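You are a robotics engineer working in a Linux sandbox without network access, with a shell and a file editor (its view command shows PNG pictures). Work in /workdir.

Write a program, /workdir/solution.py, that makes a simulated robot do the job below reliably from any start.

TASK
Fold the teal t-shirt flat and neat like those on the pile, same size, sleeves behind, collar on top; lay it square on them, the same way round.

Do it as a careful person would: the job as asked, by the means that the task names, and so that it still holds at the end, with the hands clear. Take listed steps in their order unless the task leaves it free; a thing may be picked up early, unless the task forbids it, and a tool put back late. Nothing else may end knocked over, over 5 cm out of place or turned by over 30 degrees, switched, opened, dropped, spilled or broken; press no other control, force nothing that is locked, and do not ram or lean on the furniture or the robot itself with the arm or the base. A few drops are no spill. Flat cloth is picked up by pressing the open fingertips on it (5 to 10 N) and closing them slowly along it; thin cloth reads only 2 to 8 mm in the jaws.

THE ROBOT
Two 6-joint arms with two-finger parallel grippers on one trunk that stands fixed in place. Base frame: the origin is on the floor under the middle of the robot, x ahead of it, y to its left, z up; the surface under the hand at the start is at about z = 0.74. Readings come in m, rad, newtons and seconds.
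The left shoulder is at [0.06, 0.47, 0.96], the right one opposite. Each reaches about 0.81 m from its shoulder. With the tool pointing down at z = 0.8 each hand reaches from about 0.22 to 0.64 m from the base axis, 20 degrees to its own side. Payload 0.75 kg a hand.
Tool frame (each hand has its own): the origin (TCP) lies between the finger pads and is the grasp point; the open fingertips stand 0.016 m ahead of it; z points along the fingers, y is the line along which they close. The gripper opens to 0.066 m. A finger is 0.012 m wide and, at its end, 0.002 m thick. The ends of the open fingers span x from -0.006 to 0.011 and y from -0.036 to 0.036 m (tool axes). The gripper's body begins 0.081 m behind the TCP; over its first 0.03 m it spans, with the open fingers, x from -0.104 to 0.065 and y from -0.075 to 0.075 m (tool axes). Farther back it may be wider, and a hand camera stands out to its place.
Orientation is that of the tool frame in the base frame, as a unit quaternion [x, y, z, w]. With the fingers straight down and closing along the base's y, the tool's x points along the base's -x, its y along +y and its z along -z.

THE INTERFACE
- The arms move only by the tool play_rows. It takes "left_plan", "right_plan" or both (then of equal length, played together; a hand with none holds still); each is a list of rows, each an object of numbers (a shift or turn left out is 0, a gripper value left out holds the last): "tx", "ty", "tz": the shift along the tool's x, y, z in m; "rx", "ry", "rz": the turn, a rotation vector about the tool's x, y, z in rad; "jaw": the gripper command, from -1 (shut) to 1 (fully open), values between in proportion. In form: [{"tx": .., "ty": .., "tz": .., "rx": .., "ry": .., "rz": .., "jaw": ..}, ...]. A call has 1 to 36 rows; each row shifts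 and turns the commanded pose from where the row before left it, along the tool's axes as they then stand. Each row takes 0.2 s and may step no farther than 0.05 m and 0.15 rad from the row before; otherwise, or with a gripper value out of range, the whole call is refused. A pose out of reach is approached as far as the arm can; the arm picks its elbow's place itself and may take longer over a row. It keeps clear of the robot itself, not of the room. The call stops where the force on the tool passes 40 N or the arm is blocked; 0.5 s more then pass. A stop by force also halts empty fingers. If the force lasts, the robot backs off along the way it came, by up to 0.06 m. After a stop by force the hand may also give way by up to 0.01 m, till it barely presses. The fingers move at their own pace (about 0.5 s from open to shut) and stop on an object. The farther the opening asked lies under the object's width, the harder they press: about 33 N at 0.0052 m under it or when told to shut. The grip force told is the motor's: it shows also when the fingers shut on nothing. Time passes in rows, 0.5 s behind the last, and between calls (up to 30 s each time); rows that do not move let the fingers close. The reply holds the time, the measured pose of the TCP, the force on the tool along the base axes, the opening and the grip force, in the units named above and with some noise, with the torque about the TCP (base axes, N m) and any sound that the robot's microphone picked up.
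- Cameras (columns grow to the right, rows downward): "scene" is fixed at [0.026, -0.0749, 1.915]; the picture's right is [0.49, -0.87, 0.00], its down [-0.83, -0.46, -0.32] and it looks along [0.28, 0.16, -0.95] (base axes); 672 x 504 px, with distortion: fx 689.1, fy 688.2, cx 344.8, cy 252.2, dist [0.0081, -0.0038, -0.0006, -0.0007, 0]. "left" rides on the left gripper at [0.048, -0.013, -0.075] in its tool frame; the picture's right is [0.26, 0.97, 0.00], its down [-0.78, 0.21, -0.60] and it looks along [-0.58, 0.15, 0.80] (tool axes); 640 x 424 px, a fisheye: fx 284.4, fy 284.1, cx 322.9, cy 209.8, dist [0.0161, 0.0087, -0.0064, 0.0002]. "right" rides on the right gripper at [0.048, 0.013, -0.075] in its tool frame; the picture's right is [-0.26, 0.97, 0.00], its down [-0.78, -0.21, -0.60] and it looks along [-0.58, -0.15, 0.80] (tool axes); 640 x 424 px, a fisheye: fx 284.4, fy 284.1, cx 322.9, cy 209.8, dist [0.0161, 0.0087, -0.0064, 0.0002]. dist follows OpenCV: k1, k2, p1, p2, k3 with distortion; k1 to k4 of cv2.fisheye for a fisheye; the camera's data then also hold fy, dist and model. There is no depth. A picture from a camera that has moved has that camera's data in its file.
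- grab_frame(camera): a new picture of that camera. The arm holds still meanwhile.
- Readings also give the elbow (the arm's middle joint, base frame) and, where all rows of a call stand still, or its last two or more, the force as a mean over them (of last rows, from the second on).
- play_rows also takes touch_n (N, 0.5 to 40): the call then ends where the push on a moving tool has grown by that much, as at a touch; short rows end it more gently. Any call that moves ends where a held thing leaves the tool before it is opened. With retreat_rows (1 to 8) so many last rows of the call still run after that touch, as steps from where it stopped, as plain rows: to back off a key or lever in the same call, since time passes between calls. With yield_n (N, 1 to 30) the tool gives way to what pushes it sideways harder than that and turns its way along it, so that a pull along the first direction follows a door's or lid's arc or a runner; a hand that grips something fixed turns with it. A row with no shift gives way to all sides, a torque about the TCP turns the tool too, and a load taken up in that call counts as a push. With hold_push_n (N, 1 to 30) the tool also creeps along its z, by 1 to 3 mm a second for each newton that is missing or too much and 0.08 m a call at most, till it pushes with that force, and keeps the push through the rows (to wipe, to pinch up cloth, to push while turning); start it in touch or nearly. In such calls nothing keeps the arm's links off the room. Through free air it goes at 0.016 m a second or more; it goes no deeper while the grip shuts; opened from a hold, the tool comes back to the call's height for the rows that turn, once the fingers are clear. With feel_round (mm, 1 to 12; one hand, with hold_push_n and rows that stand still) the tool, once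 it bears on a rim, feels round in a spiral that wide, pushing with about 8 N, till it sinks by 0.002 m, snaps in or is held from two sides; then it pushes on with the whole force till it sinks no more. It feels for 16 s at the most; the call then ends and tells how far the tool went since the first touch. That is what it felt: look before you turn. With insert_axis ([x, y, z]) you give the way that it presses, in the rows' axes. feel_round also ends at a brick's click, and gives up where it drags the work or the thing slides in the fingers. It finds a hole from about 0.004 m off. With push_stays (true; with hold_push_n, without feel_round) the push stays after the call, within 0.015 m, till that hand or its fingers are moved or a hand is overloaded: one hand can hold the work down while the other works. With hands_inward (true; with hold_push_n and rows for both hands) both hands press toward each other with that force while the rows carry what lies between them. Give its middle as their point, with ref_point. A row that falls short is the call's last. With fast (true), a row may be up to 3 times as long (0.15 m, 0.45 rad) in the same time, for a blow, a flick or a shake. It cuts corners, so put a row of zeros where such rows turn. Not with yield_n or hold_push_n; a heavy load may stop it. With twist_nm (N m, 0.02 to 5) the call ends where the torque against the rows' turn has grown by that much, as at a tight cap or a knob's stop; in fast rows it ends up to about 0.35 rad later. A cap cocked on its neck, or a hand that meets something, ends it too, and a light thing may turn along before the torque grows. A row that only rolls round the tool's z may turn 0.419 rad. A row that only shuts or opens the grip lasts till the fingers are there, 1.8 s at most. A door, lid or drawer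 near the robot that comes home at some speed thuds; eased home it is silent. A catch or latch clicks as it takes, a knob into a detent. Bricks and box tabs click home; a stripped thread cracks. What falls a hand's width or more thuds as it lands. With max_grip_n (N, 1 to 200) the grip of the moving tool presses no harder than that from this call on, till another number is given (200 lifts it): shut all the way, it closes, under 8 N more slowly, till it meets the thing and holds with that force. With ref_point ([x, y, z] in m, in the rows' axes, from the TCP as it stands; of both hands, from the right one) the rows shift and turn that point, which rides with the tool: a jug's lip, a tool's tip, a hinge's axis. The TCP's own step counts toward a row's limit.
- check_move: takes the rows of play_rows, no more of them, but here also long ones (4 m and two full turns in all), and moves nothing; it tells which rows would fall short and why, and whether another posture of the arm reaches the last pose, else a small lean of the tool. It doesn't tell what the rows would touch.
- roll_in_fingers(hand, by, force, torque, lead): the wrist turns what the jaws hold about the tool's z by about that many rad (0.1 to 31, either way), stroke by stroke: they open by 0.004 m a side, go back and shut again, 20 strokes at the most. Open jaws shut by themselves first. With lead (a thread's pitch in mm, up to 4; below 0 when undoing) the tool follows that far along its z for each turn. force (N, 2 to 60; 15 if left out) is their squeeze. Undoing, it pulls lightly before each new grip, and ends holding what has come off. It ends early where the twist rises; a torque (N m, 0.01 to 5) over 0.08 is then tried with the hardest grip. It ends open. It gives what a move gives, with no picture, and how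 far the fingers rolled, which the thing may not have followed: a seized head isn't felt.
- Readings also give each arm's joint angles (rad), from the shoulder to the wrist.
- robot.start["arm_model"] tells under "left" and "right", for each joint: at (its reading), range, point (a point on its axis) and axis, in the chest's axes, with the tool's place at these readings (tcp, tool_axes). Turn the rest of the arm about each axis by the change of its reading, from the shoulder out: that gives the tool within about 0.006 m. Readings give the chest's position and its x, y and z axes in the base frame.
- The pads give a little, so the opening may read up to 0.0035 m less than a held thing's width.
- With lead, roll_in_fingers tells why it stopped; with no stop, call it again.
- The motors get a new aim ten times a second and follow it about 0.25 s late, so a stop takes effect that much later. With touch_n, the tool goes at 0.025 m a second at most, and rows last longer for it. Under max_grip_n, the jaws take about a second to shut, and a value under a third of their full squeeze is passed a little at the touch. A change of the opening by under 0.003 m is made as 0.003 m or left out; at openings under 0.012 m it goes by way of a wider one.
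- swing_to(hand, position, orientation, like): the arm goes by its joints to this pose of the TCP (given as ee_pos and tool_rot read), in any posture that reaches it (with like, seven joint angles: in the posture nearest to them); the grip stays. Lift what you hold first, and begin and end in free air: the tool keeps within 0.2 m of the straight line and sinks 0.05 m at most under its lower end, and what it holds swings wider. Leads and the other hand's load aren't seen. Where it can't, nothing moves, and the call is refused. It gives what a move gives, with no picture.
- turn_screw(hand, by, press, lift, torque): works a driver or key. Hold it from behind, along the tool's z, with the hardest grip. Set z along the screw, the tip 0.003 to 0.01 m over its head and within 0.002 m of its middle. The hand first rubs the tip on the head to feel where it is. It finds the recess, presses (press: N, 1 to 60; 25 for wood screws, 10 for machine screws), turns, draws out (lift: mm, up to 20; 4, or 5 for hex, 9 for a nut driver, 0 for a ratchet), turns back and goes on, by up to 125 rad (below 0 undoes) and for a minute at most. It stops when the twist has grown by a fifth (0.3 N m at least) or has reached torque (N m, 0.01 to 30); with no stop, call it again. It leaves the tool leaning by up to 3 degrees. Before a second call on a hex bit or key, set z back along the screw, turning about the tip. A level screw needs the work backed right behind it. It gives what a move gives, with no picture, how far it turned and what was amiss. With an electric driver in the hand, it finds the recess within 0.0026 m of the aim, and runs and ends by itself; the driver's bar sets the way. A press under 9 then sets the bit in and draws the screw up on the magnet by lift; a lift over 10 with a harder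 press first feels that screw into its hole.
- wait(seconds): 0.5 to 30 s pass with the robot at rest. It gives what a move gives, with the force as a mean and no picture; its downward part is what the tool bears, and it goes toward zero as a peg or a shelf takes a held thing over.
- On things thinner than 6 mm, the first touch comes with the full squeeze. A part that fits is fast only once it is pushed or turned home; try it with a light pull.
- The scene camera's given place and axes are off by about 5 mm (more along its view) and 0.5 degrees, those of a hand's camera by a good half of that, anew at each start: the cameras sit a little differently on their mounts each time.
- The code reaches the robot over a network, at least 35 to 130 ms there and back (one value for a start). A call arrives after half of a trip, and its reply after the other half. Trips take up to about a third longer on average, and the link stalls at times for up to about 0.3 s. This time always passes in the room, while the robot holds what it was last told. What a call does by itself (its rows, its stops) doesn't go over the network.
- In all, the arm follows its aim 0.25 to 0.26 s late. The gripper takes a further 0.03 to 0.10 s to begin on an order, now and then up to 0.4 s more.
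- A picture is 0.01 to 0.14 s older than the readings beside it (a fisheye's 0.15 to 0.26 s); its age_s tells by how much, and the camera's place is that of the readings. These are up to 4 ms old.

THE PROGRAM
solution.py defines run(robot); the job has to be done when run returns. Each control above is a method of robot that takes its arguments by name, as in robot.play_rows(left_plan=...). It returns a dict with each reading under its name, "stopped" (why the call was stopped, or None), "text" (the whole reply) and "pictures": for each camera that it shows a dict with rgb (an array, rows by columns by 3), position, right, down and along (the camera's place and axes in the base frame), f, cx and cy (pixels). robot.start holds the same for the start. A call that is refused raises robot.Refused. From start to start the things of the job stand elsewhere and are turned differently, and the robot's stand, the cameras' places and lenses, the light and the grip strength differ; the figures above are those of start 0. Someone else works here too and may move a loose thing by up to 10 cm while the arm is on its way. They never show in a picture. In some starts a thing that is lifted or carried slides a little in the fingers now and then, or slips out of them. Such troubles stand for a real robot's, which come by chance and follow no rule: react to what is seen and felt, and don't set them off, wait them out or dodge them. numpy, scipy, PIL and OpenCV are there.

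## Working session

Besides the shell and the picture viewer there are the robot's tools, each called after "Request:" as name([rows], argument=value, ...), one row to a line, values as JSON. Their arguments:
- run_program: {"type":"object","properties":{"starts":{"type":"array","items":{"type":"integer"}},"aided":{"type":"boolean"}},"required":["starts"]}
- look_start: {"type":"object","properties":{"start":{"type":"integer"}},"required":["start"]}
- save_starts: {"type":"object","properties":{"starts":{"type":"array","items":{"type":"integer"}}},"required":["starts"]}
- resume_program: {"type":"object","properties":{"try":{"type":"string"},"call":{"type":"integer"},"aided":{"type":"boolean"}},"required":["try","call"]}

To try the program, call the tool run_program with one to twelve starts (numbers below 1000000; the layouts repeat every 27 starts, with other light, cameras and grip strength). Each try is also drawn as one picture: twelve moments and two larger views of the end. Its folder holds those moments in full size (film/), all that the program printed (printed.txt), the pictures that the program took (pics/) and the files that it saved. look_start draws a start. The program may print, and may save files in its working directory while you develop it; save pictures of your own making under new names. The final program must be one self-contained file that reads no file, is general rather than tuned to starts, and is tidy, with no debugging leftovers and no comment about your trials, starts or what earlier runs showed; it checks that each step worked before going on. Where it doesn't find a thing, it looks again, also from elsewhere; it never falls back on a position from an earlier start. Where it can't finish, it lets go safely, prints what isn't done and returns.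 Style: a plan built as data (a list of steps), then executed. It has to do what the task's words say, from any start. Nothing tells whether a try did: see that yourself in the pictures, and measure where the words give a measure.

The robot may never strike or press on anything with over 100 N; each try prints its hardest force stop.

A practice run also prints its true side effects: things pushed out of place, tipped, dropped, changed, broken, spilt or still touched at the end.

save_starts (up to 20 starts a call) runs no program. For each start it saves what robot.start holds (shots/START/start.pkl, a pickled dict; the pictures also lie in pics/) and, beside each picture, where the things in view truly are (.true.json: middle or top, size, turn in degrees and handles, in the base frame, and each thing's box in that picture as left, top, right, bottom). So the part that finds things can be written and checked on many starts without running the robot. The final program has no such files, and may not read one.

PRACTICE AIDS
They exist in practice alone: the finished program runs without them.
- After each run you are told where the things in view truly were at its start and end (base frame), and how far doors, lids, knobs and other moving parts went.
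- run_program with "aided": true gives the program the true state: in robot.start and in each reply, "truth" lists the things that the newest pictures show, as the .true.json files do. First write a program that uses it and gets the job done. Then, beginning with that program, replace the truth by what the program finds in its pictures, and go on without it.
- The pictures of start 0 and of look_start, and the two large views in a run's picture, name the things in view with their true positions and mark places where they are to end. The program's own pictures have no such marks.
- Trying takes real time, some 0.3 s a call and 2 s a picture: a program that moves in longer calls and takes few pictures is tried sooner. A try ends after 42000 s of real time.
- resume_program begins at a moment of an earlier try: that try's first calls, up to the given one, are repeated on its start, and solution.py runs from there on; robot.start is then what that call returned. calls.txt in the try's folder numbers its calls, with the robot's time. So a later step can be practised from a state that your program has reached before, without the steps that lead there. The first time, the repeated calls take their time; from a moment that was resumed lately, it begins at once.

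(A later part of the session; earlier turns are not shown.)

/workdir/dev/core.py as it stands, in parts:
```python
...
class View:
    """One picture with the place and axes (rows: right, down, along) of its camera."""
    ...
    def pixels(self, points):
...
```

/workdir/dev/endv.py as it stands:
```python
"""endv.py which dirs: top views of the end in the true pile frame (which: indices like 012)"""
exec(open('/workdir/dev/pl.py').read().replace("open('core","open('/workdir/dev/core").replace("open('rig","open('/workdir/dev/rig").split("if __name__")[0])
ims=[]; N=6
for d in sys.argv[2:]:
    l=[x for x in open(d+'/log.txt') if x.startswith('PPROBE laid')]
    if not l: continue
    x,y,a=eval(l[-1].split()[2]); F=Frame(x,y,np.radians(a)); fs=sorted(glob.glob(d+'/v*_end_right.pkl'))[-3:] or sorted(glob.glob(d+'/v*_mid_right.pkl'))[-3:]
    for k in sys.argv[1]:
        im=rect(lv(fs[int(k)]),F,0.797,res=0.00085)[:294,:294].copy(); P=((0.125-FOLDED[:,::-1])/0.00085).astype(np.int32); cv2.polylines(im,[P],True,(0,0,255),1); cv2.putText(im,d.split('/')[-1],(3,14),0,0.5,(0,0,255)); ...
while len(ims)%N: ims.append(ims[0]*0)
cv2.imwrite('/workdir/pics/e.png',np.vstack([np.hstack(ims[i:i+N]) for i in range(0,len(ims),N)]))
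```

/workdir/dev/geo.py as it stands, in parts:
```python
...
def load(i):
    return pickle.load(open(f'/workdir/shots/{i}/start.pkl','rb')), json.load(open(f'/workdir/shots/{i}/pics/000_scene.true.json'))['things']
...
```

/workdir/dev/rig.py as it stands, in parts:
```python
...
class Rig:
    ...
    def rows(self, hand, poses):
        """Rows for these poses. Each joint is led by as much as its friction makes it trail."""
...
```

```bash
cd /workdir/runs && python3 ../dev/endv.py 01 040_start0 040_start14 040_start9 040_start7 040_start1 040_start18 040_start21 040_start12 040_start3 040_start26 040_start4; for s in 0 14 9 7 1 18 21 12 3 26 4 22; do echo "--- $s"; grep -E '^(VARI|PPROBE laid|TROUB|laid|PROBE half|PROBE round)' 040_start$s/log.txt; done
```

```text
--- 0
VARIANT nl
PROBE half (339,44,9) (339,-42,15) (293,-1,11) (309,-1,6) (314,-42,35) top 60
PROBE round (336,27,8) (336,-61,15) (288,-13,10) (309,-6,9) (317,-53,28) top 46
laid (0.003,-0.008,-3.1)
PPROBE laid (0.386,0.012,-2.0) 2 (76,60,9) (78,-31,15) (28,13,7) (50,24,9) (74,-12,7) (-4,2,13) top 48
PPROBE laid (0.454,-0.290,14.0) 2 (77,61,9) (79,-32,15) (29,12,9) (50,25,9) (75,-11,7) (-3,1,12) top 46
--- 14
VARIANT nl
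PROBE half (343,55,14) (337,-49,18) (296,-15,5) (276,39,14) (345,-12,7) top 50
PROBE round (329,64,13) (325,-39,15) (279,-4,7) (260,52,7) (332,-1,8) top 49
laid (0.004,-0.005,1.2)
PPROBE laid (0.376,0.020,-4.0) 2 (73,76,13) (84,-41,13) (29,-7,5) (6,51,13) (84,2,8) (2,8,12) top 42
PPROBE laid (0.506,-0.234,24.0) 2 (74,83,11) (84,-41,13) (28,-9,5) (6,55,15) (82,3,8) (1,8,11) top 39
--- 9
VARIANT dl
PROBE half (337,49,11) (334,-29,17) (319,-1,5) (278,8,5) (351,-8,7) top 42
PROBE round (319,41,11) (314,-39,17) (299,-8,5) (258,1,5) (331,-15,8) top 38
laid (0.004,-0.009,-4.3)
PPROBE laid (0.371,0.022,-4.0) 2 (64,40,8) (62,-35,17) (43,-4,5) (1,0,5) (81,-12,4) (-4,0,12) top 36
PPROBE laid (0.586,-0.270,28.0) 2 (63,40,8) (63,-33,17) (43,-5,5) (2,0,5) (82,-11,4) (-2,0,12) top 35
--- 7
VARIANT dl
PROBE half (345,52,15) (339,-40,21) (320,12,9) (314,16,12) (338,18,15) top 57
PROBE round (327,50,13) (317,-49,20) (299,9,6) (295,15,10) (322,10,6) top 46
laid (-0.003,-0.017,0.6)
PPROBE laid (0.376,0.028,-6.0) 2 (75,37,11) (64,-70,16) (44,-7,5) (41,0,8) (73,-6,7) (-3,-6,12) top 45
PPROBE laid (0.404,-0.466,30.0) 2 (72,34,10) (64,-74,15) (40,-9,6) (37,-4,9) (70,-8,7) (-5,-10,11) top 44
--- 1
VARIANT dm
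PROBE half (334,27,12) (335,-43,14) (311,4,14) (276,-6,20) (341,-17,15) top 50
PROBE round (330,41,11) (329,-29,12) (301,20,8) (268,5,21) (336,-4,8) top 47
laid (-0.007,-0.009,-9.7)
PPROBE laid (0.339,0.025,-4.0) 2 (105,26,1) (104,-47,-2) (78,0,7) (37,-12,19) (108,-16,-4) (31,-9,13) top 40
PPROBE laid (0.429,-0.368,-32.0) 2 (106,28,0) (105,-49,-3) (75,-2,7) (37,-14,17) (106,-18,-5) (32,-12,12) top 40
--- 18
VARIANT nm
PROBE half (345,44,7) (332,-38,18) (295,-21,7) (290,-14,25) (332,-13,6) top 46
PROBE round (336,43,7) (325,-32,15) (286,-20,5) (279,-13,24) (322,-14,5) top 37
laid (0.004,-0.018,-8.0)
PPROBE laid (0.382,0.022,-5.0) 2 (80,24,8) (65,-51,15) (23,-35,5) (20,-28,23) (77,-31,8) (-3,-11,12) top 34
PPROBE laid (0.331,-0.311,8.0) 2 (79,23,9) (62,-51,16) (23,-35,5) (20,-32,20) (72,-35,7) (-4,-13,11) top 33
--- 21
VARIANT nm
PROBE half (340,51,14) (340,-22,20) (299,-29,16) (314,18,10) (338,4,14) top 37
PROBE round (328,30,14) (327,-41,17) (284,-47,17) (298,-1,12) (323,-15,7) top 36
laid (0.003,-0.010,-1.0)
PPROBE laid (0.377,0.010,-5.0) 2 (79,42,13) (78,-32,17) (33,-41,17) (44,13,9) (68,-6,8) (-3,-2,12) top 36
PPROBE laid (0.459,-0.427,-22.0) 2 (78,44,10) (75,-32,16) (32,-40,12) (44,21,7) (64,-5,6) (-4,0,12) top 42
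--- 12
VARIANT dm
PROBE half (340,45,14) (336,-49,18) (303,-45,16) (296,23,5) (337,7,7) top 49
PROBE round (336,44,14) (329,-53,19) (297,-43,15) (291,22,5) (333,8,7) top 46
laid (0.004,-0.010,-2.9)
PPROBE laid (0.380,0.020,-5.0) 2 (82,50,12) (85,-55,20) (44,-45,12) (35,24,5) (80,8,7) (3,0,13) top 44
PPROBE laid (0.510,-0.288,-28.0) 2 (84,52,11) (85,-54,21) (44,-45,12) (35,24,5) (80,8,7) (3,0,13) top 41
--- 3
VARIANT dh
PROBE half (346,47,11) (331,-55,18) (314,-5,7) (292,-7,14) (333,-28,18) top 61
PROBE round (339,36,11) (320,-70,19) (301,-15,7) (282,-17,15) (322,-40,6) top 53
laid (-0.008,-0.004,-9.9)
PPROBE laid (0.353,0.020,-5.0) 2 (104,61,-2) (107,-50,4) (75,4,6) (59,4,15) (102,-10,-5) (30,0,12) top 38
PPROBE laid (0.367,-0.219,-3.0) 2 (103,61,-4) (108,-50,2) (76,4,6) (61,4,14) (103,-8,-7) (32,0,11) top 36
--- 26
VARIANT dh
PROBE half (335,24,11) (334,-35,15) (319,-11,10) (300,0,10) (351,-9,8) top 41
PROBE round (316,34,10) (315,-23,15) (298,0,10) (279,10,10) (332,2,8) top 38
laid (-0.006,-0.009,-2.3)
PPROBE laid (0.337,0.046,-6.0) 2 (104,12,-6) (111,-45,-3) (87,-27,4) (68,-13,8) (116,-14,-13) (41,-9,10) top 32
PPROBE laid (0.307,-0.507,-9.0) 2 (105,12,-5) (111,-46,-3) (86,-27,4) (70,-14,7) (115,-15,-13) (41,-11,9) top 32
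--- 4
VARIANT nh
PROBE half (325,48,10) (325,-40,12) (301,-18,5) (283,28,5) (341,-25,4) top 54
PROBE round (320,61,10) (322,-27,12) (299,-3,5) (278,41,5) (340,-12,2) top 54
laid (-0.007,-0.020,-11.3)
PPROBE laid (0.355,0.046,-11.0) 2 (103,36,2) (97,-58,-3) (74,-37,5) (55,10,5) (118,-26,-18) (37,-16,10) top 33
PPROBE laid (0.348,-0.203,-11.0) 2 (103,36,0) (99,-62,-3) (74,-37,5) (53,9,5) (120,-31,-18) (38,-19,9) top 30
--- 22
VARIANT nh
TROUBLE the cloth slipped from a hand
TROUBLE a hand did not get the cloth
```

View /workdir/pics/e.png

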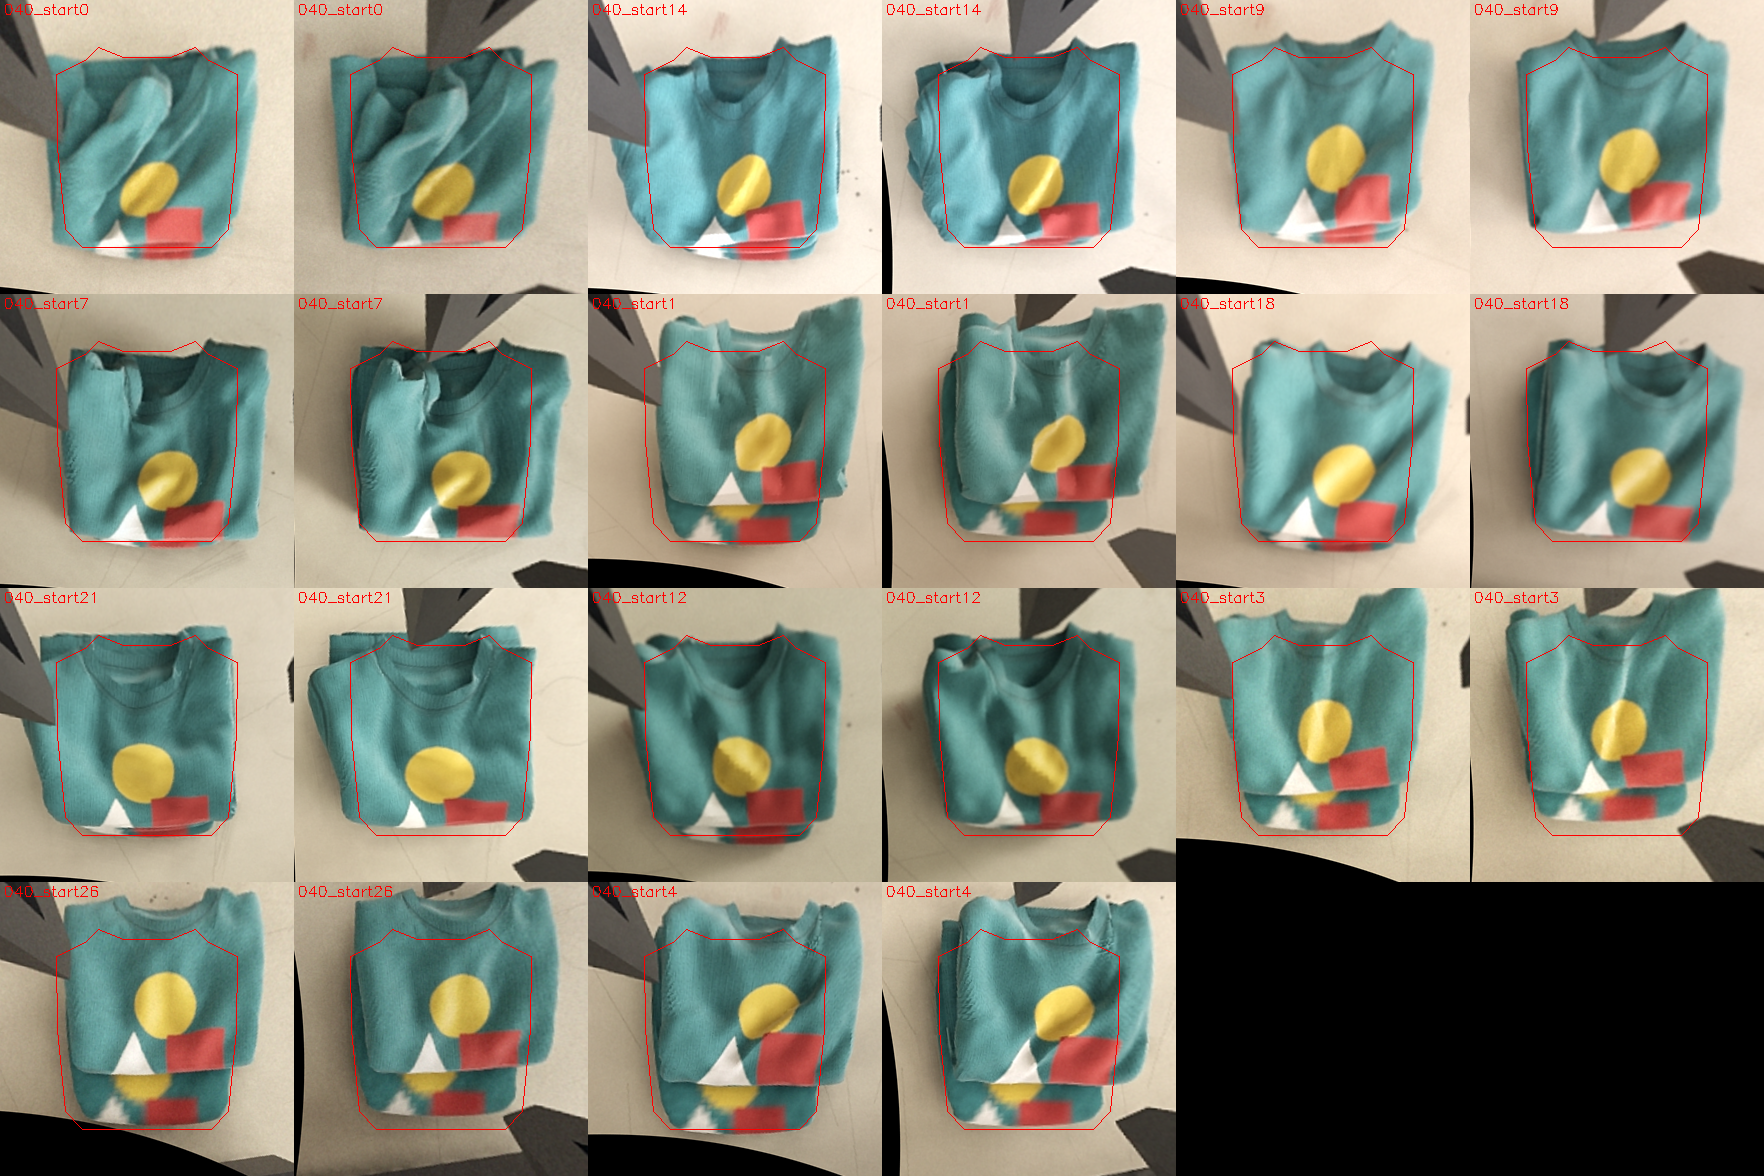

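```bash
cd /workdir/runs && cat > ../dev/gw.py <<'E'
"""gw.py dirs: grip widths through each step"""
import sys,re
for d in sys.argv[1:]:
    out=[];step=None;rows={}
    for l in open(d+'/log.txt'):
        if l.startswith('====='): step=l.split()[1]+l.split()[2]; rows[step]={'l':[], 'r':[]}
        m=re.match(r'(close|drag|arc|lift|lay)\s+t=\S+ ([lr]) .* w=(\S+) g=(\S+)',l)
        if m and step: rows[step][m[2]].append(m[3]+('' if float(m[4])>1 else '!'))
    print(d.split('_')[-1].ljust(8),' | '.join(f"{s[:-1]}{s[-1] if s[-1]!='0' else ''} L{','.join(r['l'])} R{','.join(r['r'])}" for s,r in rows.items() if r['l']))
E
python3 ../dev/gw.py 040_start{0,14,9,7,1,18,21,12,3,26,4,22}; echo; python3 ../dev/gw.py 038_start*; for s in 0 14 9 7 1 18 21 12 3 26 4 22; do echo "--- $s" $(grep -E '^(found)' 040_start$s/log.txt | sed -E 's/found \(([^)]*)\) \[([^]]*)\].*/\2;/' | tail -5 | tr -s ' '); done
```

```text
start0   flap1 L1.8,1.8,1.6,1.4 R2.6,2.4,2.4,2.4 | flap2 L2.4,2.4,2.4,2.4 R2.4,2.4,2.4,2.2 | half L4.8,2.8,2.8 R5.0,3.0,3.0 | onpile L3.2,3.2,3.2 R4.0,3.4,3.4
start14  flap1 L1.8,1.8,1.8,1.8 R2.8,2.8,2.8,2.8 | flap2 L2.8,2.8,2.8,2.8 R2.8,2.8,2.6,2.6 | half L5.6,5.2,5.2 R4.4,4.2,4.2 | onpile L3.6,3.6,3.6 R2.4,2.2,2.2
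start9   flap1 L2.4,2.2,2.2,2.2 R2.0,2.0,1.8,1.8 | flap2 L2.6,2.6,2.6,2.6 R3.4,3.4,3.2,3.2 | half L5.6,5.0,5.2 R4.2,3.6,3.6 | onpile L4.4,4.4,4.4 R3.0,2.8,2.8
start7   flap1 L2.4,2.4,2.0,2.0 R3.4,3.1,3.1,3.1 | flap2 L3.4,3.1,3.1,3.1 R3.4,3.4,3.1,3.1 | half L4.4,3.1,3.1 R5.4,3.1,3.1 | onpile L6.1,3.4,3.4 R4.8,3.7,3.7
start1   flap1 L2.7,2.6,2.7,2.6 R3.0,2.9,2.9,2.9 | flap2 L2.9,2.6,2.6,2.6 R3.0,3.0,3.0,2.9 | half L5.8,5.4,5.1 R4.8,2.9,2.9 | onpile L3.4,2.6,2.6 R2.9,2.9,2.9
start18  flap1 L1.9,1.9,1.5,1.5 R2.6,2.6,2.6,2.2 | flap2 L2.2,1.9,1.9,1.9 R2.2,2.2,2.2,2.2 | half L4.4,4.1,4.1 R3.7,2.2,2.2 | onpile L3.0,2.2,2.2 R3.7,3.3,3.3
start21  flap1 L1.8,1.8,1.6,1.6 R2.0,2.0,2.0,1.8 | flap2 L2.2,2.2,2.2,2.2 R2.8,2.4,2.4,2.4 | half L4.2,3.6,3.6 R4.0,3.8,2.4 | onpile L3.2,3.2,3.2 R3.8,3.2,3.2
start12  flap1 L3.0,2.9,2.9,2.9 R3.0,2.9,2.9,2.9 | flap2 L3.0,2.9,2.9,2.9 R3.4,3.4,3.4,3.4 | half L4.4,3.8,4.0 R5.1,4.2,4.4 | onpile L4.7,4.2,4.2 R6.7,2.1,1.9
start3   flap1 L2.7,2.7,2.7,2.7 R2.7,2.7,2.7,2.7 | flap2 L2.5,2.5,2.5,2.5 R3.5,3.5,3.2,3.2 | half L4.5,3.7,3.7 R4.3,4.0,4.0 | onpile L3.2,3.0,3.0 R2.0,2.0,2.0
start26  flap1 L2.1,1.9,1.7,1.7 R2.9,2.9,2.7,2.7 | flap2 L2.9,2.7,2.7,2.7 R3.0,3.0,3.0,3.0 | half L5.1,4.7,4.7 R5.5,3.0,3.2 | onpile L6.5,4.7,4.7 R3.4,2.9,2.9
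start4   flap1 L2.3,1.5,1.4,1.4 R2.3,2.2,2.2,2.2 | flap2 L2.3,2.3,2.3,2.2 R3.4,3.5,3.5,3.5 | half L4.5,4.4,4.2 R4.8,2.9,2.8 | onpile L4.4,1.9,1.8 R4.1,3.9,3.8
start22  flap1 L1.6,0.2!,0.4!,0.2!,30.1! R2.9,2.9,2.9,2.9,29.7! | flap11 L0.0,0.0,30.1! R0.0,0.0,30.1!

start0   flap1 L1.6,1.6,1.6,1.6 R2.4,2.4,2.4,2.4 | flap2 L2.6,2.4,2.4,2.4 R2.0,2.0,2.0,2.0 | half L2.8,1.8,1.8 R1.6,1.0!,1.0! | onpile L6.0,2.8,2.8 R3.4,3.2,3.2
start1   flap1 L2.1,1.4,0.0,0.0,0.0,30.1! R3.5,2.1,2.1,2.1,2.1,30.1! | flap11 L0.0,0.0,30.1! R2.2,2.2,30.2!
start12  flap1 L2.1,2.1,2.1,2.1 R2.9,2.9,2.9,2.9 | flap2 L3.0,2.9,2.9,2.9 R3.2,3.2,3.2,3.0 | half L4.7,4.4,4.2,4.2 R4.2,3.4,3.4,3.4 | onpile L3.6,3.4,3.4 R6.8,4.2,4.2
start14  flap1 L1.6,1.6,1.6,1.6 R2.6,2.6,2.6,2.6 | flap2 L2.4,2.4,2.4,2.4 R2.4,2.4,2.4,2.4 | half L4.8,4.2,4.0,4.0 R4.0,2.4,2.2,2.2 | onpile L2.8,2.8,2.8 R3.2,3.2,3.2
start18  flap1 L1.9,1.9,1.9,1.9 R2.6,2.6,2.6,2.6 | flap2 L2.6,2.6,2.6,2.6 R2.2,2.2,2.2,2.2 | half L4.4,4.1,4.1,4.1 R5.2,2.2,2.2,2.2 | onpile L3.3,3.3,3.3 R3.3,3.0,3.0
start21  flap1 L1.8,1.8,1.8,1.8 R2.0,2.0,2.0,1.8 | flap2 L2.6,2.6,2.6,2.6 R2.8,2.8,2.6,2.6 | half L5.2,4.8,4.8,4.8 R4.6,4.0,4.0,4.0 | onpile L3.4,3.2,3.2 R3.6,3.2,3.2
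start22  flap1 L1.8,1.8,1.8,1.8 R2.9,2.9,2.9,2.7 | flap2 L3.1,2.9,2.9,2.7 R3.2,3.2,3.2,3.2 | half L4.3,3.8,3.8 R4.7,4.0,4.0
start26  flap1 L2.1,1.9,1.9,1.9 R2.9,2.7,2.7,2.7 | flap2 L2.7,2.5,2.5,2.5 R3.2,3.2,3.0,3.0 | half L4.4,4.4,4.2,4.2 R4.9,4.7,4.6,4.6 | onpile L3.4,3.2,3.2 R1.7,1.7,1.7
start3   flap1 L1.5,0.0,0.0,0.0,30.0! R2.0,2.0,2.0,2.0,30.0! | flap11 L1.5,1.5,30.5! R0.0,0.0,30.0!
start4   flap1 L1.8,1.8,1.8,1.8 R2.3,2.3,2.3,2.3 | flap2 L2.2,2.2,2.2,2.2 R3.5,3.5,3.5,3.5 | half L4.6,4.5,4.4 R4.7,2.6,2.5 | onpile L3.0,2.8,2.8 R3.3,3.0,2.9
start7   flap1 L2.0,2.0,2.0,2.0 R3.4,2.7,2.7,2.7 | flap2 L3.4,3.1,3.1,2.7 R3.1,3.1,3.1,3.1 | half L3.7,3.7,3.4 R2.0,2.0,2.0 | onpile L3.4,3.1,3.1 R5.4,4.4,4.4
start9   flap1 L1.6,1.6,1.4,1.4 R2.4,2.4,2.4,2.4 | flap2 L2.4,2.4,2.4,2.2 R2.6,2.6,2.4,2.4 | half L4.4,4.0,4.0,4.0 R1.8,1.8,1.8,1.8
--- 0 79. 74. 85. 75. -10.; 84. 80. 83. 66. -10.; 76. 80. 82. 96. 188.; 70. 70. 70. 105. 182.; 68. 64. 59. 117. 182.;
--- 14 300. 300. 84. 72. -10.; 76. 73. 88. 73. -10.; 74. 66. 94. 78. -10.; 100. 92. 77. 81. 189.; 101. 97. 73. 83. 182.;
--- 9 300. 300. 82. 73. -10.; 76. 72. 86. 76. -10.; 72. 72. 85. 77. -10.; 83. 88. 64. 81. 187.; 84. 92. 53. 83. 183.;
--- 7 300. 300. 85. 80. -10.; 75. 72. 91. 84. -10.; 71. 62. 95. 93. -10.; 90. 100. 68. 76. 187.; 88. 108. 63. 87. 182.;
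--- 1 300. 300. 80. 76. -10.; 73. 75. 79. 76. -10.; 74. 75. 80. 76. -10.; 79. 78. 69. 91. 190.; 73. 89. 64. 84. 184.;
--- 18 300. 300. 81. 81. -10.; 72. 61. 84. 87. -10.; 70. 64. 91. 82. -10.; 85. 85. 67. 79. 190.; 80. 86. 67. 83. 184.;
--- 21 73. 72. 88. 77. -10.; 74. 82. 85. 68. -10.; 73. 87. 70. 80. 184.; 67. 92. 73. 82. 178.; 62. 91. 72. 84. 179.;
--- 12 300. 300. 85. 78. -10.; 80. 69. 90. 79. -10.; 82. 78. 89. 69. -10.; 87. 81. 77. 89. 190.; 83. 87. 68. 99. 183.;
--- 3 300. 300. 84. 73. -10.; 79. 73. 83. 72. -10.; 79. 84. 82. 62. -10.; 72. 76. 69. 97. 189.; 66. 72. 68. 100. 184.;
--- 26 300. 300. 77. 74. -10.; 77. 71. 81. 75. -10.; 76. 73. 79. 74. -10.; 82. 86. 69. 79. 189.; 84. 92. 69. 76. 180.;
--- 4 300. 300. 82. 73. -10.; 74. 74. 86. 76. -10.; 77. 72. 82. 78. -10.; 83. 88. 78. 83. 194.; 90. 98. 75. 71. 179.;
--- 22 300. 300. 300. 300. -10.; 300. 300. 300. 300. -10.;
```

```bash
cd /workdir/runs && ls 040_start0 | head -150 | tr '\n' ' '; cat ../dev/lk.py; cat ../dev/vm.py
```

```text
calls.txt film film.png log.txt pics printed.txt snap_back.pkl snap_fetch.pkl snap_flap1.pkl snap_flap2.pkl snap_half.pkl snap_onpile.pkl snap_room.pkl snap_round.pkl snap_slide.pkl snap_survey.pkl solution.py v001_survey_scene.pkl v002_survey_left.pkl v003_survey_left.pkl v004_survey_right.pkl v005_survey_right.pkl v006_survey_left.pkl v007_survey_left.pkl v008_survey_left.pkl v009_survey_left.pkl v010_survey_left.pkl v011_survey_left.pkl v012_survey_right.pkl v013_survey_right.pkl v014_survey_right.pkl v015_survey_right.pkl v016_survey_right.pkl v017_survey_right.pkl v018_survey_scene.pkl v019_survey_left.pkl v020_survey_right.pkl v021_pile_right.pkl v022_pile_right.pkl v023_over_right.pkl v024_pile_right.pkl v025_pile_right.pkl v026_over_left.pkl v027_over_right.pkl v028_look_left.pkl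 v029_look_right.pkl v030_look_scene.pkl v031_over_left.pkl v032_over_right.pkl v033_drag_scene.pkl v034_drag_left.pkl v035_drag_right.pkl v036_look_left.pkl v037_look_right.pkl v038_look_scene.pkl v039_over_left.pkl v040_over_right.pkl v041_drag_scene.pkl v042_drag_left.pkl v043_drag_right.pkl v044_look_left.pkl v045_look_right.pkl v046_look_scene.pkl v047_over_left.pkl v048_look_left.pkl v049_look_right.pkl v050_look_scene.pkl v051_over_left.pkl v052_over_right.pkl v053_lift_scene.pkl v054_lift_left.pkl v055_lift_right.pkl v056_look_left.pkl v057_look_right.pkl v058_look_scene.pkl v059_over_left.pkl v060_look_left.pkl v061_look_right.pkl v062_look_scene.pkl v063_over_left.pkl v064_look_left.pkl v065_look_right.pkl v066_look_scene.pkl v067_pile_right.pkl v068_pile_right.pkl v069_over_right.pkl v070_pile_right.pkl v071_pile_right.pkl v072_over_left.pkl v073_over_right.pkl v074_lay_scene.pkl v075_pile_right.pkl v076_pile_right.pkl v077_over_right.pkl v078_pile_right.pkl v079_pile_right.pkl v080_end_right.pkl v081_end_right.pkl v082_end_right.pkl """lk.py STEP CAM crop z dirs: ortho view of the last look picture of a step"""
import sys,glob,os,subprocess,pickle,re
step,cam,crop,z,cols=sys.argv[1:6]; fs=[]
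for d in sys.argv[6:]:
    s=f'{d}/snap_{step}.pkl'
    if not os.path.exists(s): continue
    clock=pickle.load(open(s,'rb'))['clock']
    n=0
    for l in open(d+'/calls.txt'):
        w=l.split()
        if len(w)>3 and w[0].isdigit() and float(w[1])<=clock+0.6 and w[3]=='grab_frame': n+=1
    c=[f for f in sorted(glob.glob(f'{d}/v*_look_{cam}.pkl')) if os.path.getmtime(f)<=os.path.getmtime(s)+1e9]
    L=open(d+'/log.txt').read(); k=L[:L.index('SNAP '+step)].count('\nfound'); fs.append(c[k-1]+':o')
subprocess.run(['python3','/workdir/dev/vm.py',cols,'crop='+crop,'z='+z]+fs)
"""vm.py COLS [crop=x0,x1,y0,y1] files: montage of saved views; scene views are drawn top-down"""
import sys,pickle,cv2,numpy as np,os
sys.path.insert(0,'/workdir/dev')
from core import View
cols=int(sys.argv[1]); fs=sys.argv[2:]; crop=(0.17,0.72,-0.3,0.3); z=0.745; W=1500//cols
while '=' in fs[0]:
    k,v=fs.pop(0).split('=')
    if k=='crop': crop=tuple(map(float,v.split(',')))
    if k=='z': z=float(v)
    if k=='w': W=int(v)
ims=[]
for f in fs:
    orth=f.endswith(':o'); f=f[:-2] if orth else f
    raw=f.endswith(':r'); f=f[:-2] if raw else f
    if f.endswith('.png'): im=cv2.imread(f); im=cv2.resize(im,(W,int(im.shape[0]*W/im.shape[1])),interpolation=cv2.INTER_AREA)
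    else:
        v=View.__new__(View); v.__dict__=pickle.load(open(f,'rb'))
        if (v.name=='scene' or orth) and not raw:
            res=(crop[3]-crop[2])/W; X,Y=np.meshgrid(np.arange(crop[1],crop[0],-res),crop[3]-np.arange(W)*res,indexing='ij')
            m=v.pixels(np.stack([X,Y,X*0+z],-1)).astype(np.float32); im=cv2.remap(v.rgb[:,:,::-1].copy(),m[...,0],m[...,1],cv2.INTER_CUBIC)
            for k in np.arange(-1,1,0.1):
                r=int((crop[1]-k)/res); c=int((crop[3]-k)/res)
                cv2.line(im,(0,r),(8,r),(0,0,255)); cv2.putText(im,'%.1f'%k,(9,r+4),0,0.35,(0,0,255)); cv2.line(im,(c,im.shape[0]-8),(c,im.shape[0]),(0,0,255)); cv2.putText(im,'%.1f'%k,(c-10,im.shape[0]-10),0,0.35,(0,0,255))
        else: im=cv2.resize(v.rgb[:,:,::-1],(W,int(v.rgb.shape[0]*W/v.rgb.shape[1])),interpolation=cv2.INTER_AREA)
    im=np.ascontiguousarray(im); cv2.putText(im,os.path.dirname(f).split('/')[-1][4:]+' '+os.path.basename(f)[:-4],(5,14),0,0.45,(0,0,255),1); ims.append(im)
while len(ims)%cols: ims.append(ims[0]*0)
rows=[]
for i in range(0,len(ims),cols):
    h=max(x.shape[0] for x in ims[i:i+cols]); rows.append(np.hstack([np.pad(x,((0,h-x.shape[0]),(0,0),(0,0))) for x in ims[i:i+cols]]))
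cv2.imwrite('/workdir/pics/m.png',np.vstack(rows))
```

```bash
cd /workdir/runs && python3 ../dev/lk.py half left 0.28,0.56,-0.14,0.14 0.755 6 040_start{0,14,9,7,1,18,21,12,3,26,4} && cp ../pics/m.png ../pics/m1.png && python3 ../dev/lk.py flap2 left 0.27,0.69,-0.13,0.17 0.75 6 040_start{0,14,9,7,1,18,21,12,3,26,4}
```

```text
(no output)
```

View /workdir/pics/m1.png

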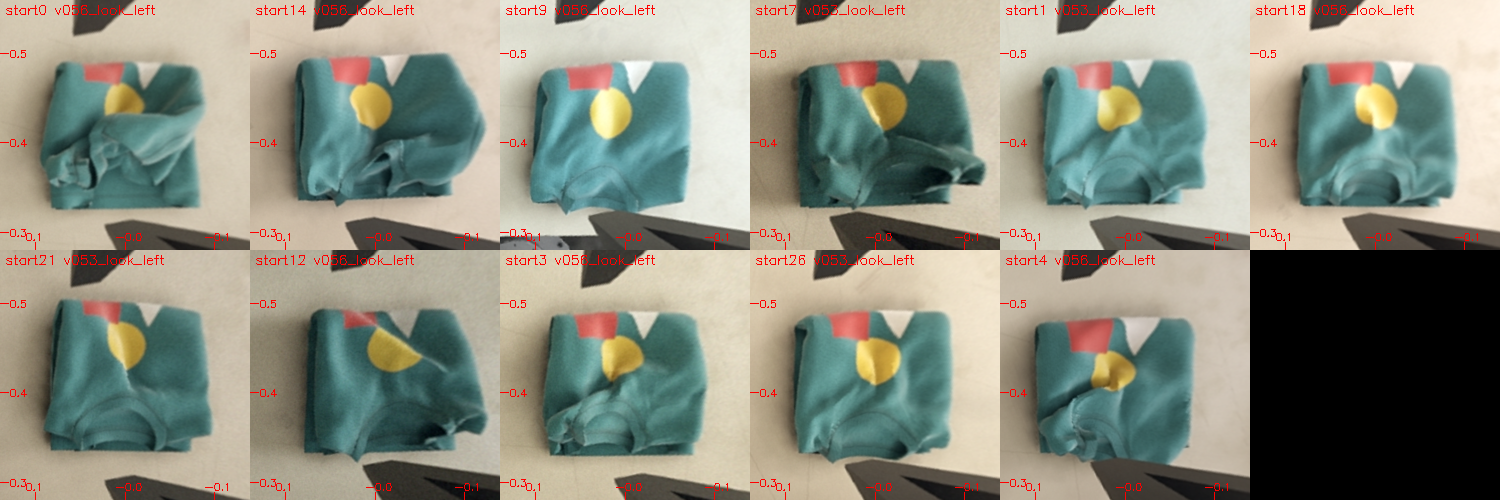

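View /workdir/pics/m.png

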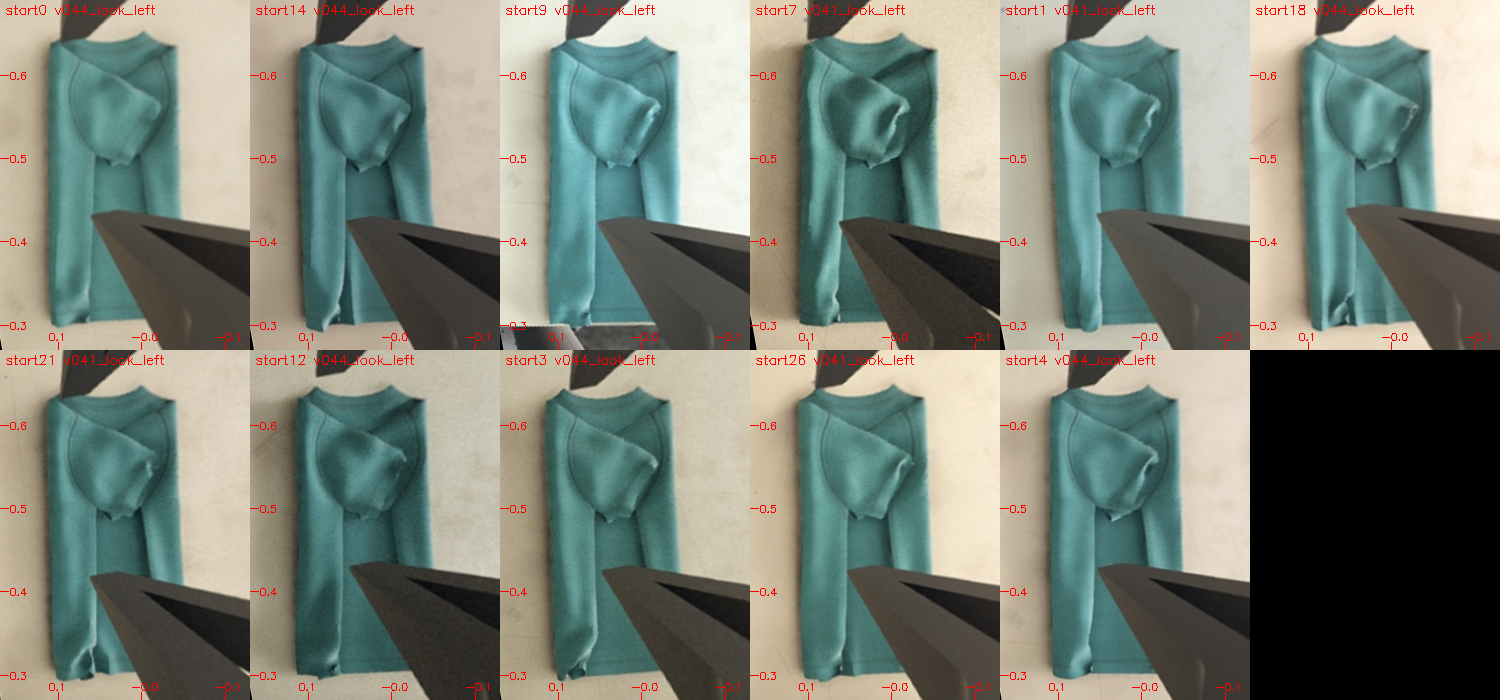

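```bash
cd /workdir/runs && fs=""; for s in 0 14 7 4 9 18; do for c in left right scene; do fs="$fs $(ls 040_start$s/v*_lift_$c.pkl | head -1)"; done; done; python3 - $fs <<'E'
import sys,pickle,cv2,numpy as np
sys.path.insert(0,'/workdir/dev')
from core import View
ims=[]
for f in sys.argv[1:]:
    v=View.__new__(View); v.__dict__=pickle.load(open(f,'rb')); im=v.rgb[:,:,::-1]
    if v.name=='scene':
        c=v.pixels(np.array([0.47,0,0.82])).astype(int); im=im[c[1]-100:c[1]+100,c[0]-150:c[0]+150]
    im=np.ascontiguousarray(cv2.resize(im,(450,300),interpolation=cv2.INTER_AREA if v.name!='scene' else cv2.INTER_CUBIC)); cv2.putText(im,f[4:-4],(5,14),0,0.45,(0,0,255),1); ims.append(im)
cv2.imwrite('/workdir/pics/m.png',np.vstack([np.hstack(ims[i:i+3]) for i in range(0,len(ims),3)]))
E
for s in 0 9; do sed -n '/===== half/,/SNAP half/p' 040_start$s/log.txt | grep -vE '^(look|over|up|shove)' | cut -c1-170; done
```

```text
===== half 0 {}
hover 129 126 133 [-1.3  0.7]
down     t=238/886 l xy=[0.456 0.029] h=13.6 a=[ 1.  6. -1.] d=[ 1.9 -3.   2.7] F=[-7.5, 7.0, 1.6] w=63.4 g=0
down     t=240/906 l xy=[0.459 0.027] h=5.0 a=[ 1.  7. -1.] d=[ 3.6 -4.3  2. ] F=[-7.7, 9.0, 8.7] w=63.6 g=0
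down     t=241/915 l xy=[0.459 0.027] h=5.0 a=[ 1.  7. -1.] d=[ 3.6 -4.3  2. ] F=[-7.3, 8.1, 9.6] w=63.6 g=0
found (0.250,0.000,-0.5) [ 84.  80.  83.  66. -10.] 345 418 stray 0
hover 137 127 174 [-6.4 -1.6]
aim left [-3.5  0.4]
aim right [-3.5 -1.5]
down     t=267/1006 l xy=[0.577 0.065] h=10.2 a=[-69.   8. -29.] d=[1.3 1.6 0.3] F=[-9.5, 5.5, 2.3] w=54.0 g=0
down     t=267/1006 r xy=[ 0.574 -0.06 ] h=10.4 a=[67.  9. 29.] d=[-1.  -3.5  0.5] F=[-8.0, -4.8, 2.0] w=53.6 g=0
down     t=269/1041 l xy=[0.581 0.062] h=2.2 a=[-68.   8. -29.] d=[ 3.4  2.1 -0.8] F=[7.1, -1.9, 7.8] w=54.0 g=0
down     t=269/1041 r xy=[ 0.578 -0.058] h=0.3 a=[67.  9. 29.] d=[ 1.6 -4.6 -2.7] F=[0.4, -0.5, 7.1] w=53.6 g=0
down     t=270/1055 l xy=[0.581 0.062] h=2.2 a=[-68.   8. -29.] d=[3.4 2.1 0. ] F=[-7.5, 5.4, 8.1] w=54.0 g=0
down     t=270/1055 r xy=[ 0.578 -0.056] h=0.2 a=[67.  9. 29.] d=[ 1.8 -2.9 -0.1] F=[-9.7, -5.6, 9.4] w=53.6 g=0
close    t=272/1095 l xy=[0.556 0.054] h=3.9 a=[-68.   9. -29.] d=[9.  6.5 3.1] F=[10.0, -4.6, 3.4] w=4.8 g=5
close    t=272/1095 r xy=[ 0.552 -0.049] h=1.8 a=[67. 10. 29.] d=[ 6.2 -8.3  2.9] F=[9.1, 5.0, 2.6] w=5.0 g=4
lift     t=275/1140 l xy=[0.558 0.06 ] h=151.7 a=[-81.   8. -22.] d=[ 2.6  2.8 -3.3] F=[1.1, -0.7, -3.3] w=2.8 g=33
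lift     t=275/1140 r xy=[ 0.553 -0.056] h=154.7 a=[80.  8. 22.] d=[-1.3 -4.5 -0.3] F=[0.8, 1.5, -2.8] w=3.0 g=33
follow (0.327,-0.001,-0.2) (0.330,-0.001,-0.5) 136 138
PROBE lift (4,-44,10) (4,47,15) (184,-30,118) (214,37,115) (242,13,163) top 170
lay      t=281/1253 l xy=[0.369 0.071] h=42.4 a=[-113.   35.  -18.] d=[21.1 19.4  0.4] F=[2.0, 14.9, 1.5] w=2.8 g=33
lay      t=281/1253 r xy=[ 0.365 -0.069] h=41.0 a=[112.  36.  18.] d=[ 17.2 -11.9  -1. ] F=[0.0, -14.6, 3.9] w=3.0 g=33
open     t=283/1272 l xy=[0.325 0.066] h=42.5 a=[-113.   35.  -19.] d=[5.1 2.8 0.5] F=[2.7, -5.3, -4.1] w=29.6 g=0
open     t=283/1272 r xy=[ 0.325 -0.066] h=38.0 a=[112.  35.  19.] d=[ 5.  2. -4.] F=[1.4, 5.2, -3.3] w=30.4 g=0
found (0.672,-0.005,-180.7) [ 76.  80.  82.  96. 188.] 227 318 stray 1
PROBE half (339,44,9) (339,-42,15) (293,-1,11) (309,-1,6) (314,-42,35) top 60
SNAP half 296.6
===== half 0 {}
hover 138 134 140 [-2.6 -0.7]
down     t=234/786 l xy=[0.448 0.03 ] h=13.6 a=[ 0.  3. -0.] d=[-0.1 -2.2  2.6] F=[0.2, 0.2, 1.6] w=66.0 g=0
down     t=236/807 l xy=[0.449 0.03 ] h=2.9 a=[ 0.  3. -0.] d=[ 0.9 -2.5 -0.1] F=[5.0, -6.6, 9.4] w=66.0 g=0
down     t=236/820 l xy=[0.449 0.03 ] h=2.3 a=[ 0.  3. -0.] d=[ 0.8 -2.3 -0.6] F=[6.7, -8.4, 8.4] w=66.0 g=0
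found (0.251,0.003,2.2) [ 72.  72.  85.  77. -10.] 335 398 stray 0
hover 182 167 197 [-0.7 -0.1]
aim left [-0.9  0.8]
aim right [-0.  -0.3]
down     t=261/906 l xy=[0.577 0.076] h=8.7 a=[-66.   7. -25.] d=[ 0.5  2.3 -1.5] F=[-8.1, 6.0, 2.4] w=54.0 g=0
down     t=261/906 r xy=[ 0.581 -0.049] h=8.9 a=[70. 10. 36.] d=[-0.7  0.6 -0.4] F=[-7.9, -3.6, 2.2] w=54.0 g=0
down     t=263/925 l xy=[0.579 0.072] h=-0.0 a=[-65.   8. -24.] d=[ 1.2  1.7 -3. ] F=[-8.3, 7.0, 9.3] w=54.0 g=0
down     t=263/925 r xy=[ 0.585 -0.045] h=1.4 a=[70. 10. 36.] d=[ 1.4 -0.2 -1.6] F=[-7.0, -5.3, 8.7] w=54.0 g=1
down     t=264/938 l xy=[0.579 0.072] h=-0.5 a=[-65.   8. -24.] d=[ 1.5  1.4 -0.4] F=[-6.0, 5.0, 10.4] w=54.2 g=0
down     t=264/938 r xy=[ 0.586 -0.045] h=1.3 a=[69. 10. 36.] d=[ 2.7 -0.9 -0.1] F=[-5.5, -4.5, 10.6] w=53.8 g=0
close    t=266/972 l xy=[0.554 0.063] h=1.9 a=[-65.   8. -25.] d=[6.3 6.4 3.3] F=[9.6, -5.6, 3.8] w=5.6 g=7
close    t=266/972 r xy=[ 0.561 -0.038] h=2.9 a=[70. 11. 36.] d=[ 9.  -4.9  3. ] F=[9.2, 3.9, 3.0] w=4.2 g=6
lift     t=268/1023 l xy=[0.553 0.068] h=152.3 a=[-79.   8. -20.] d=[-1.   2.1 -2.7] F=[0.5, 0.3, -2.9] w=5.0 g=6
lift     t=268/1023 r xy=[ 0.56  -0.044] h=153.9 a=[83. 10. 24.] d=[ 2.2 -2.3 -1.1] F=[0.6, -0.2, -3.9] w=3.6 g=4
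follow (0.336,0.016,2.5) (0.331,0.006,2.2) 128 147
PROBE lift (-3,-48,14) (0,37,18) (185,-56,118) (198,20,122) (228,-13,166) top 174
lay      t=275/1143 l xy=[0.375 0.081] h=42.0 a=[-109.   36.  -16.] d=[20.6 15.9  0. ] F=[2.2, 13.4, 1.3] w=5.2 g=5
lay      t=275/1143 r xy=[ 0.376 -0.059] h=38.0 a=[114.  34.  19.] d=[ 17.4 -16.7  -4. ] F=[1.4, -13.9, 2.2] w=3.6 g=4
open     t=276/1167 l xy=[0.33  0.074] h=41.9 a=[-109.   36.  -18.] d=[ 3.9 -1.5 -0.1] F=[2.1, -4.4, -3.9] w=30.4 g=0
open     t=276/1167 r xy=[ 0.333 -0.055] h=38.6 a=[115.  33.  21.] d=[ 1.7 -0.6 -3.4] F=[2.8, 3.8, -3.7] w=30.4 g=0
found (0.672,0.022,-180.3) [ 83.  88.  64.  81. 187.] 271 345 stray 0
PROBE half (337,49,11) (334,-29,17) (319,-1,5) (278,8,5) (351,-8,7) top 42
SNAP half 289.5
```

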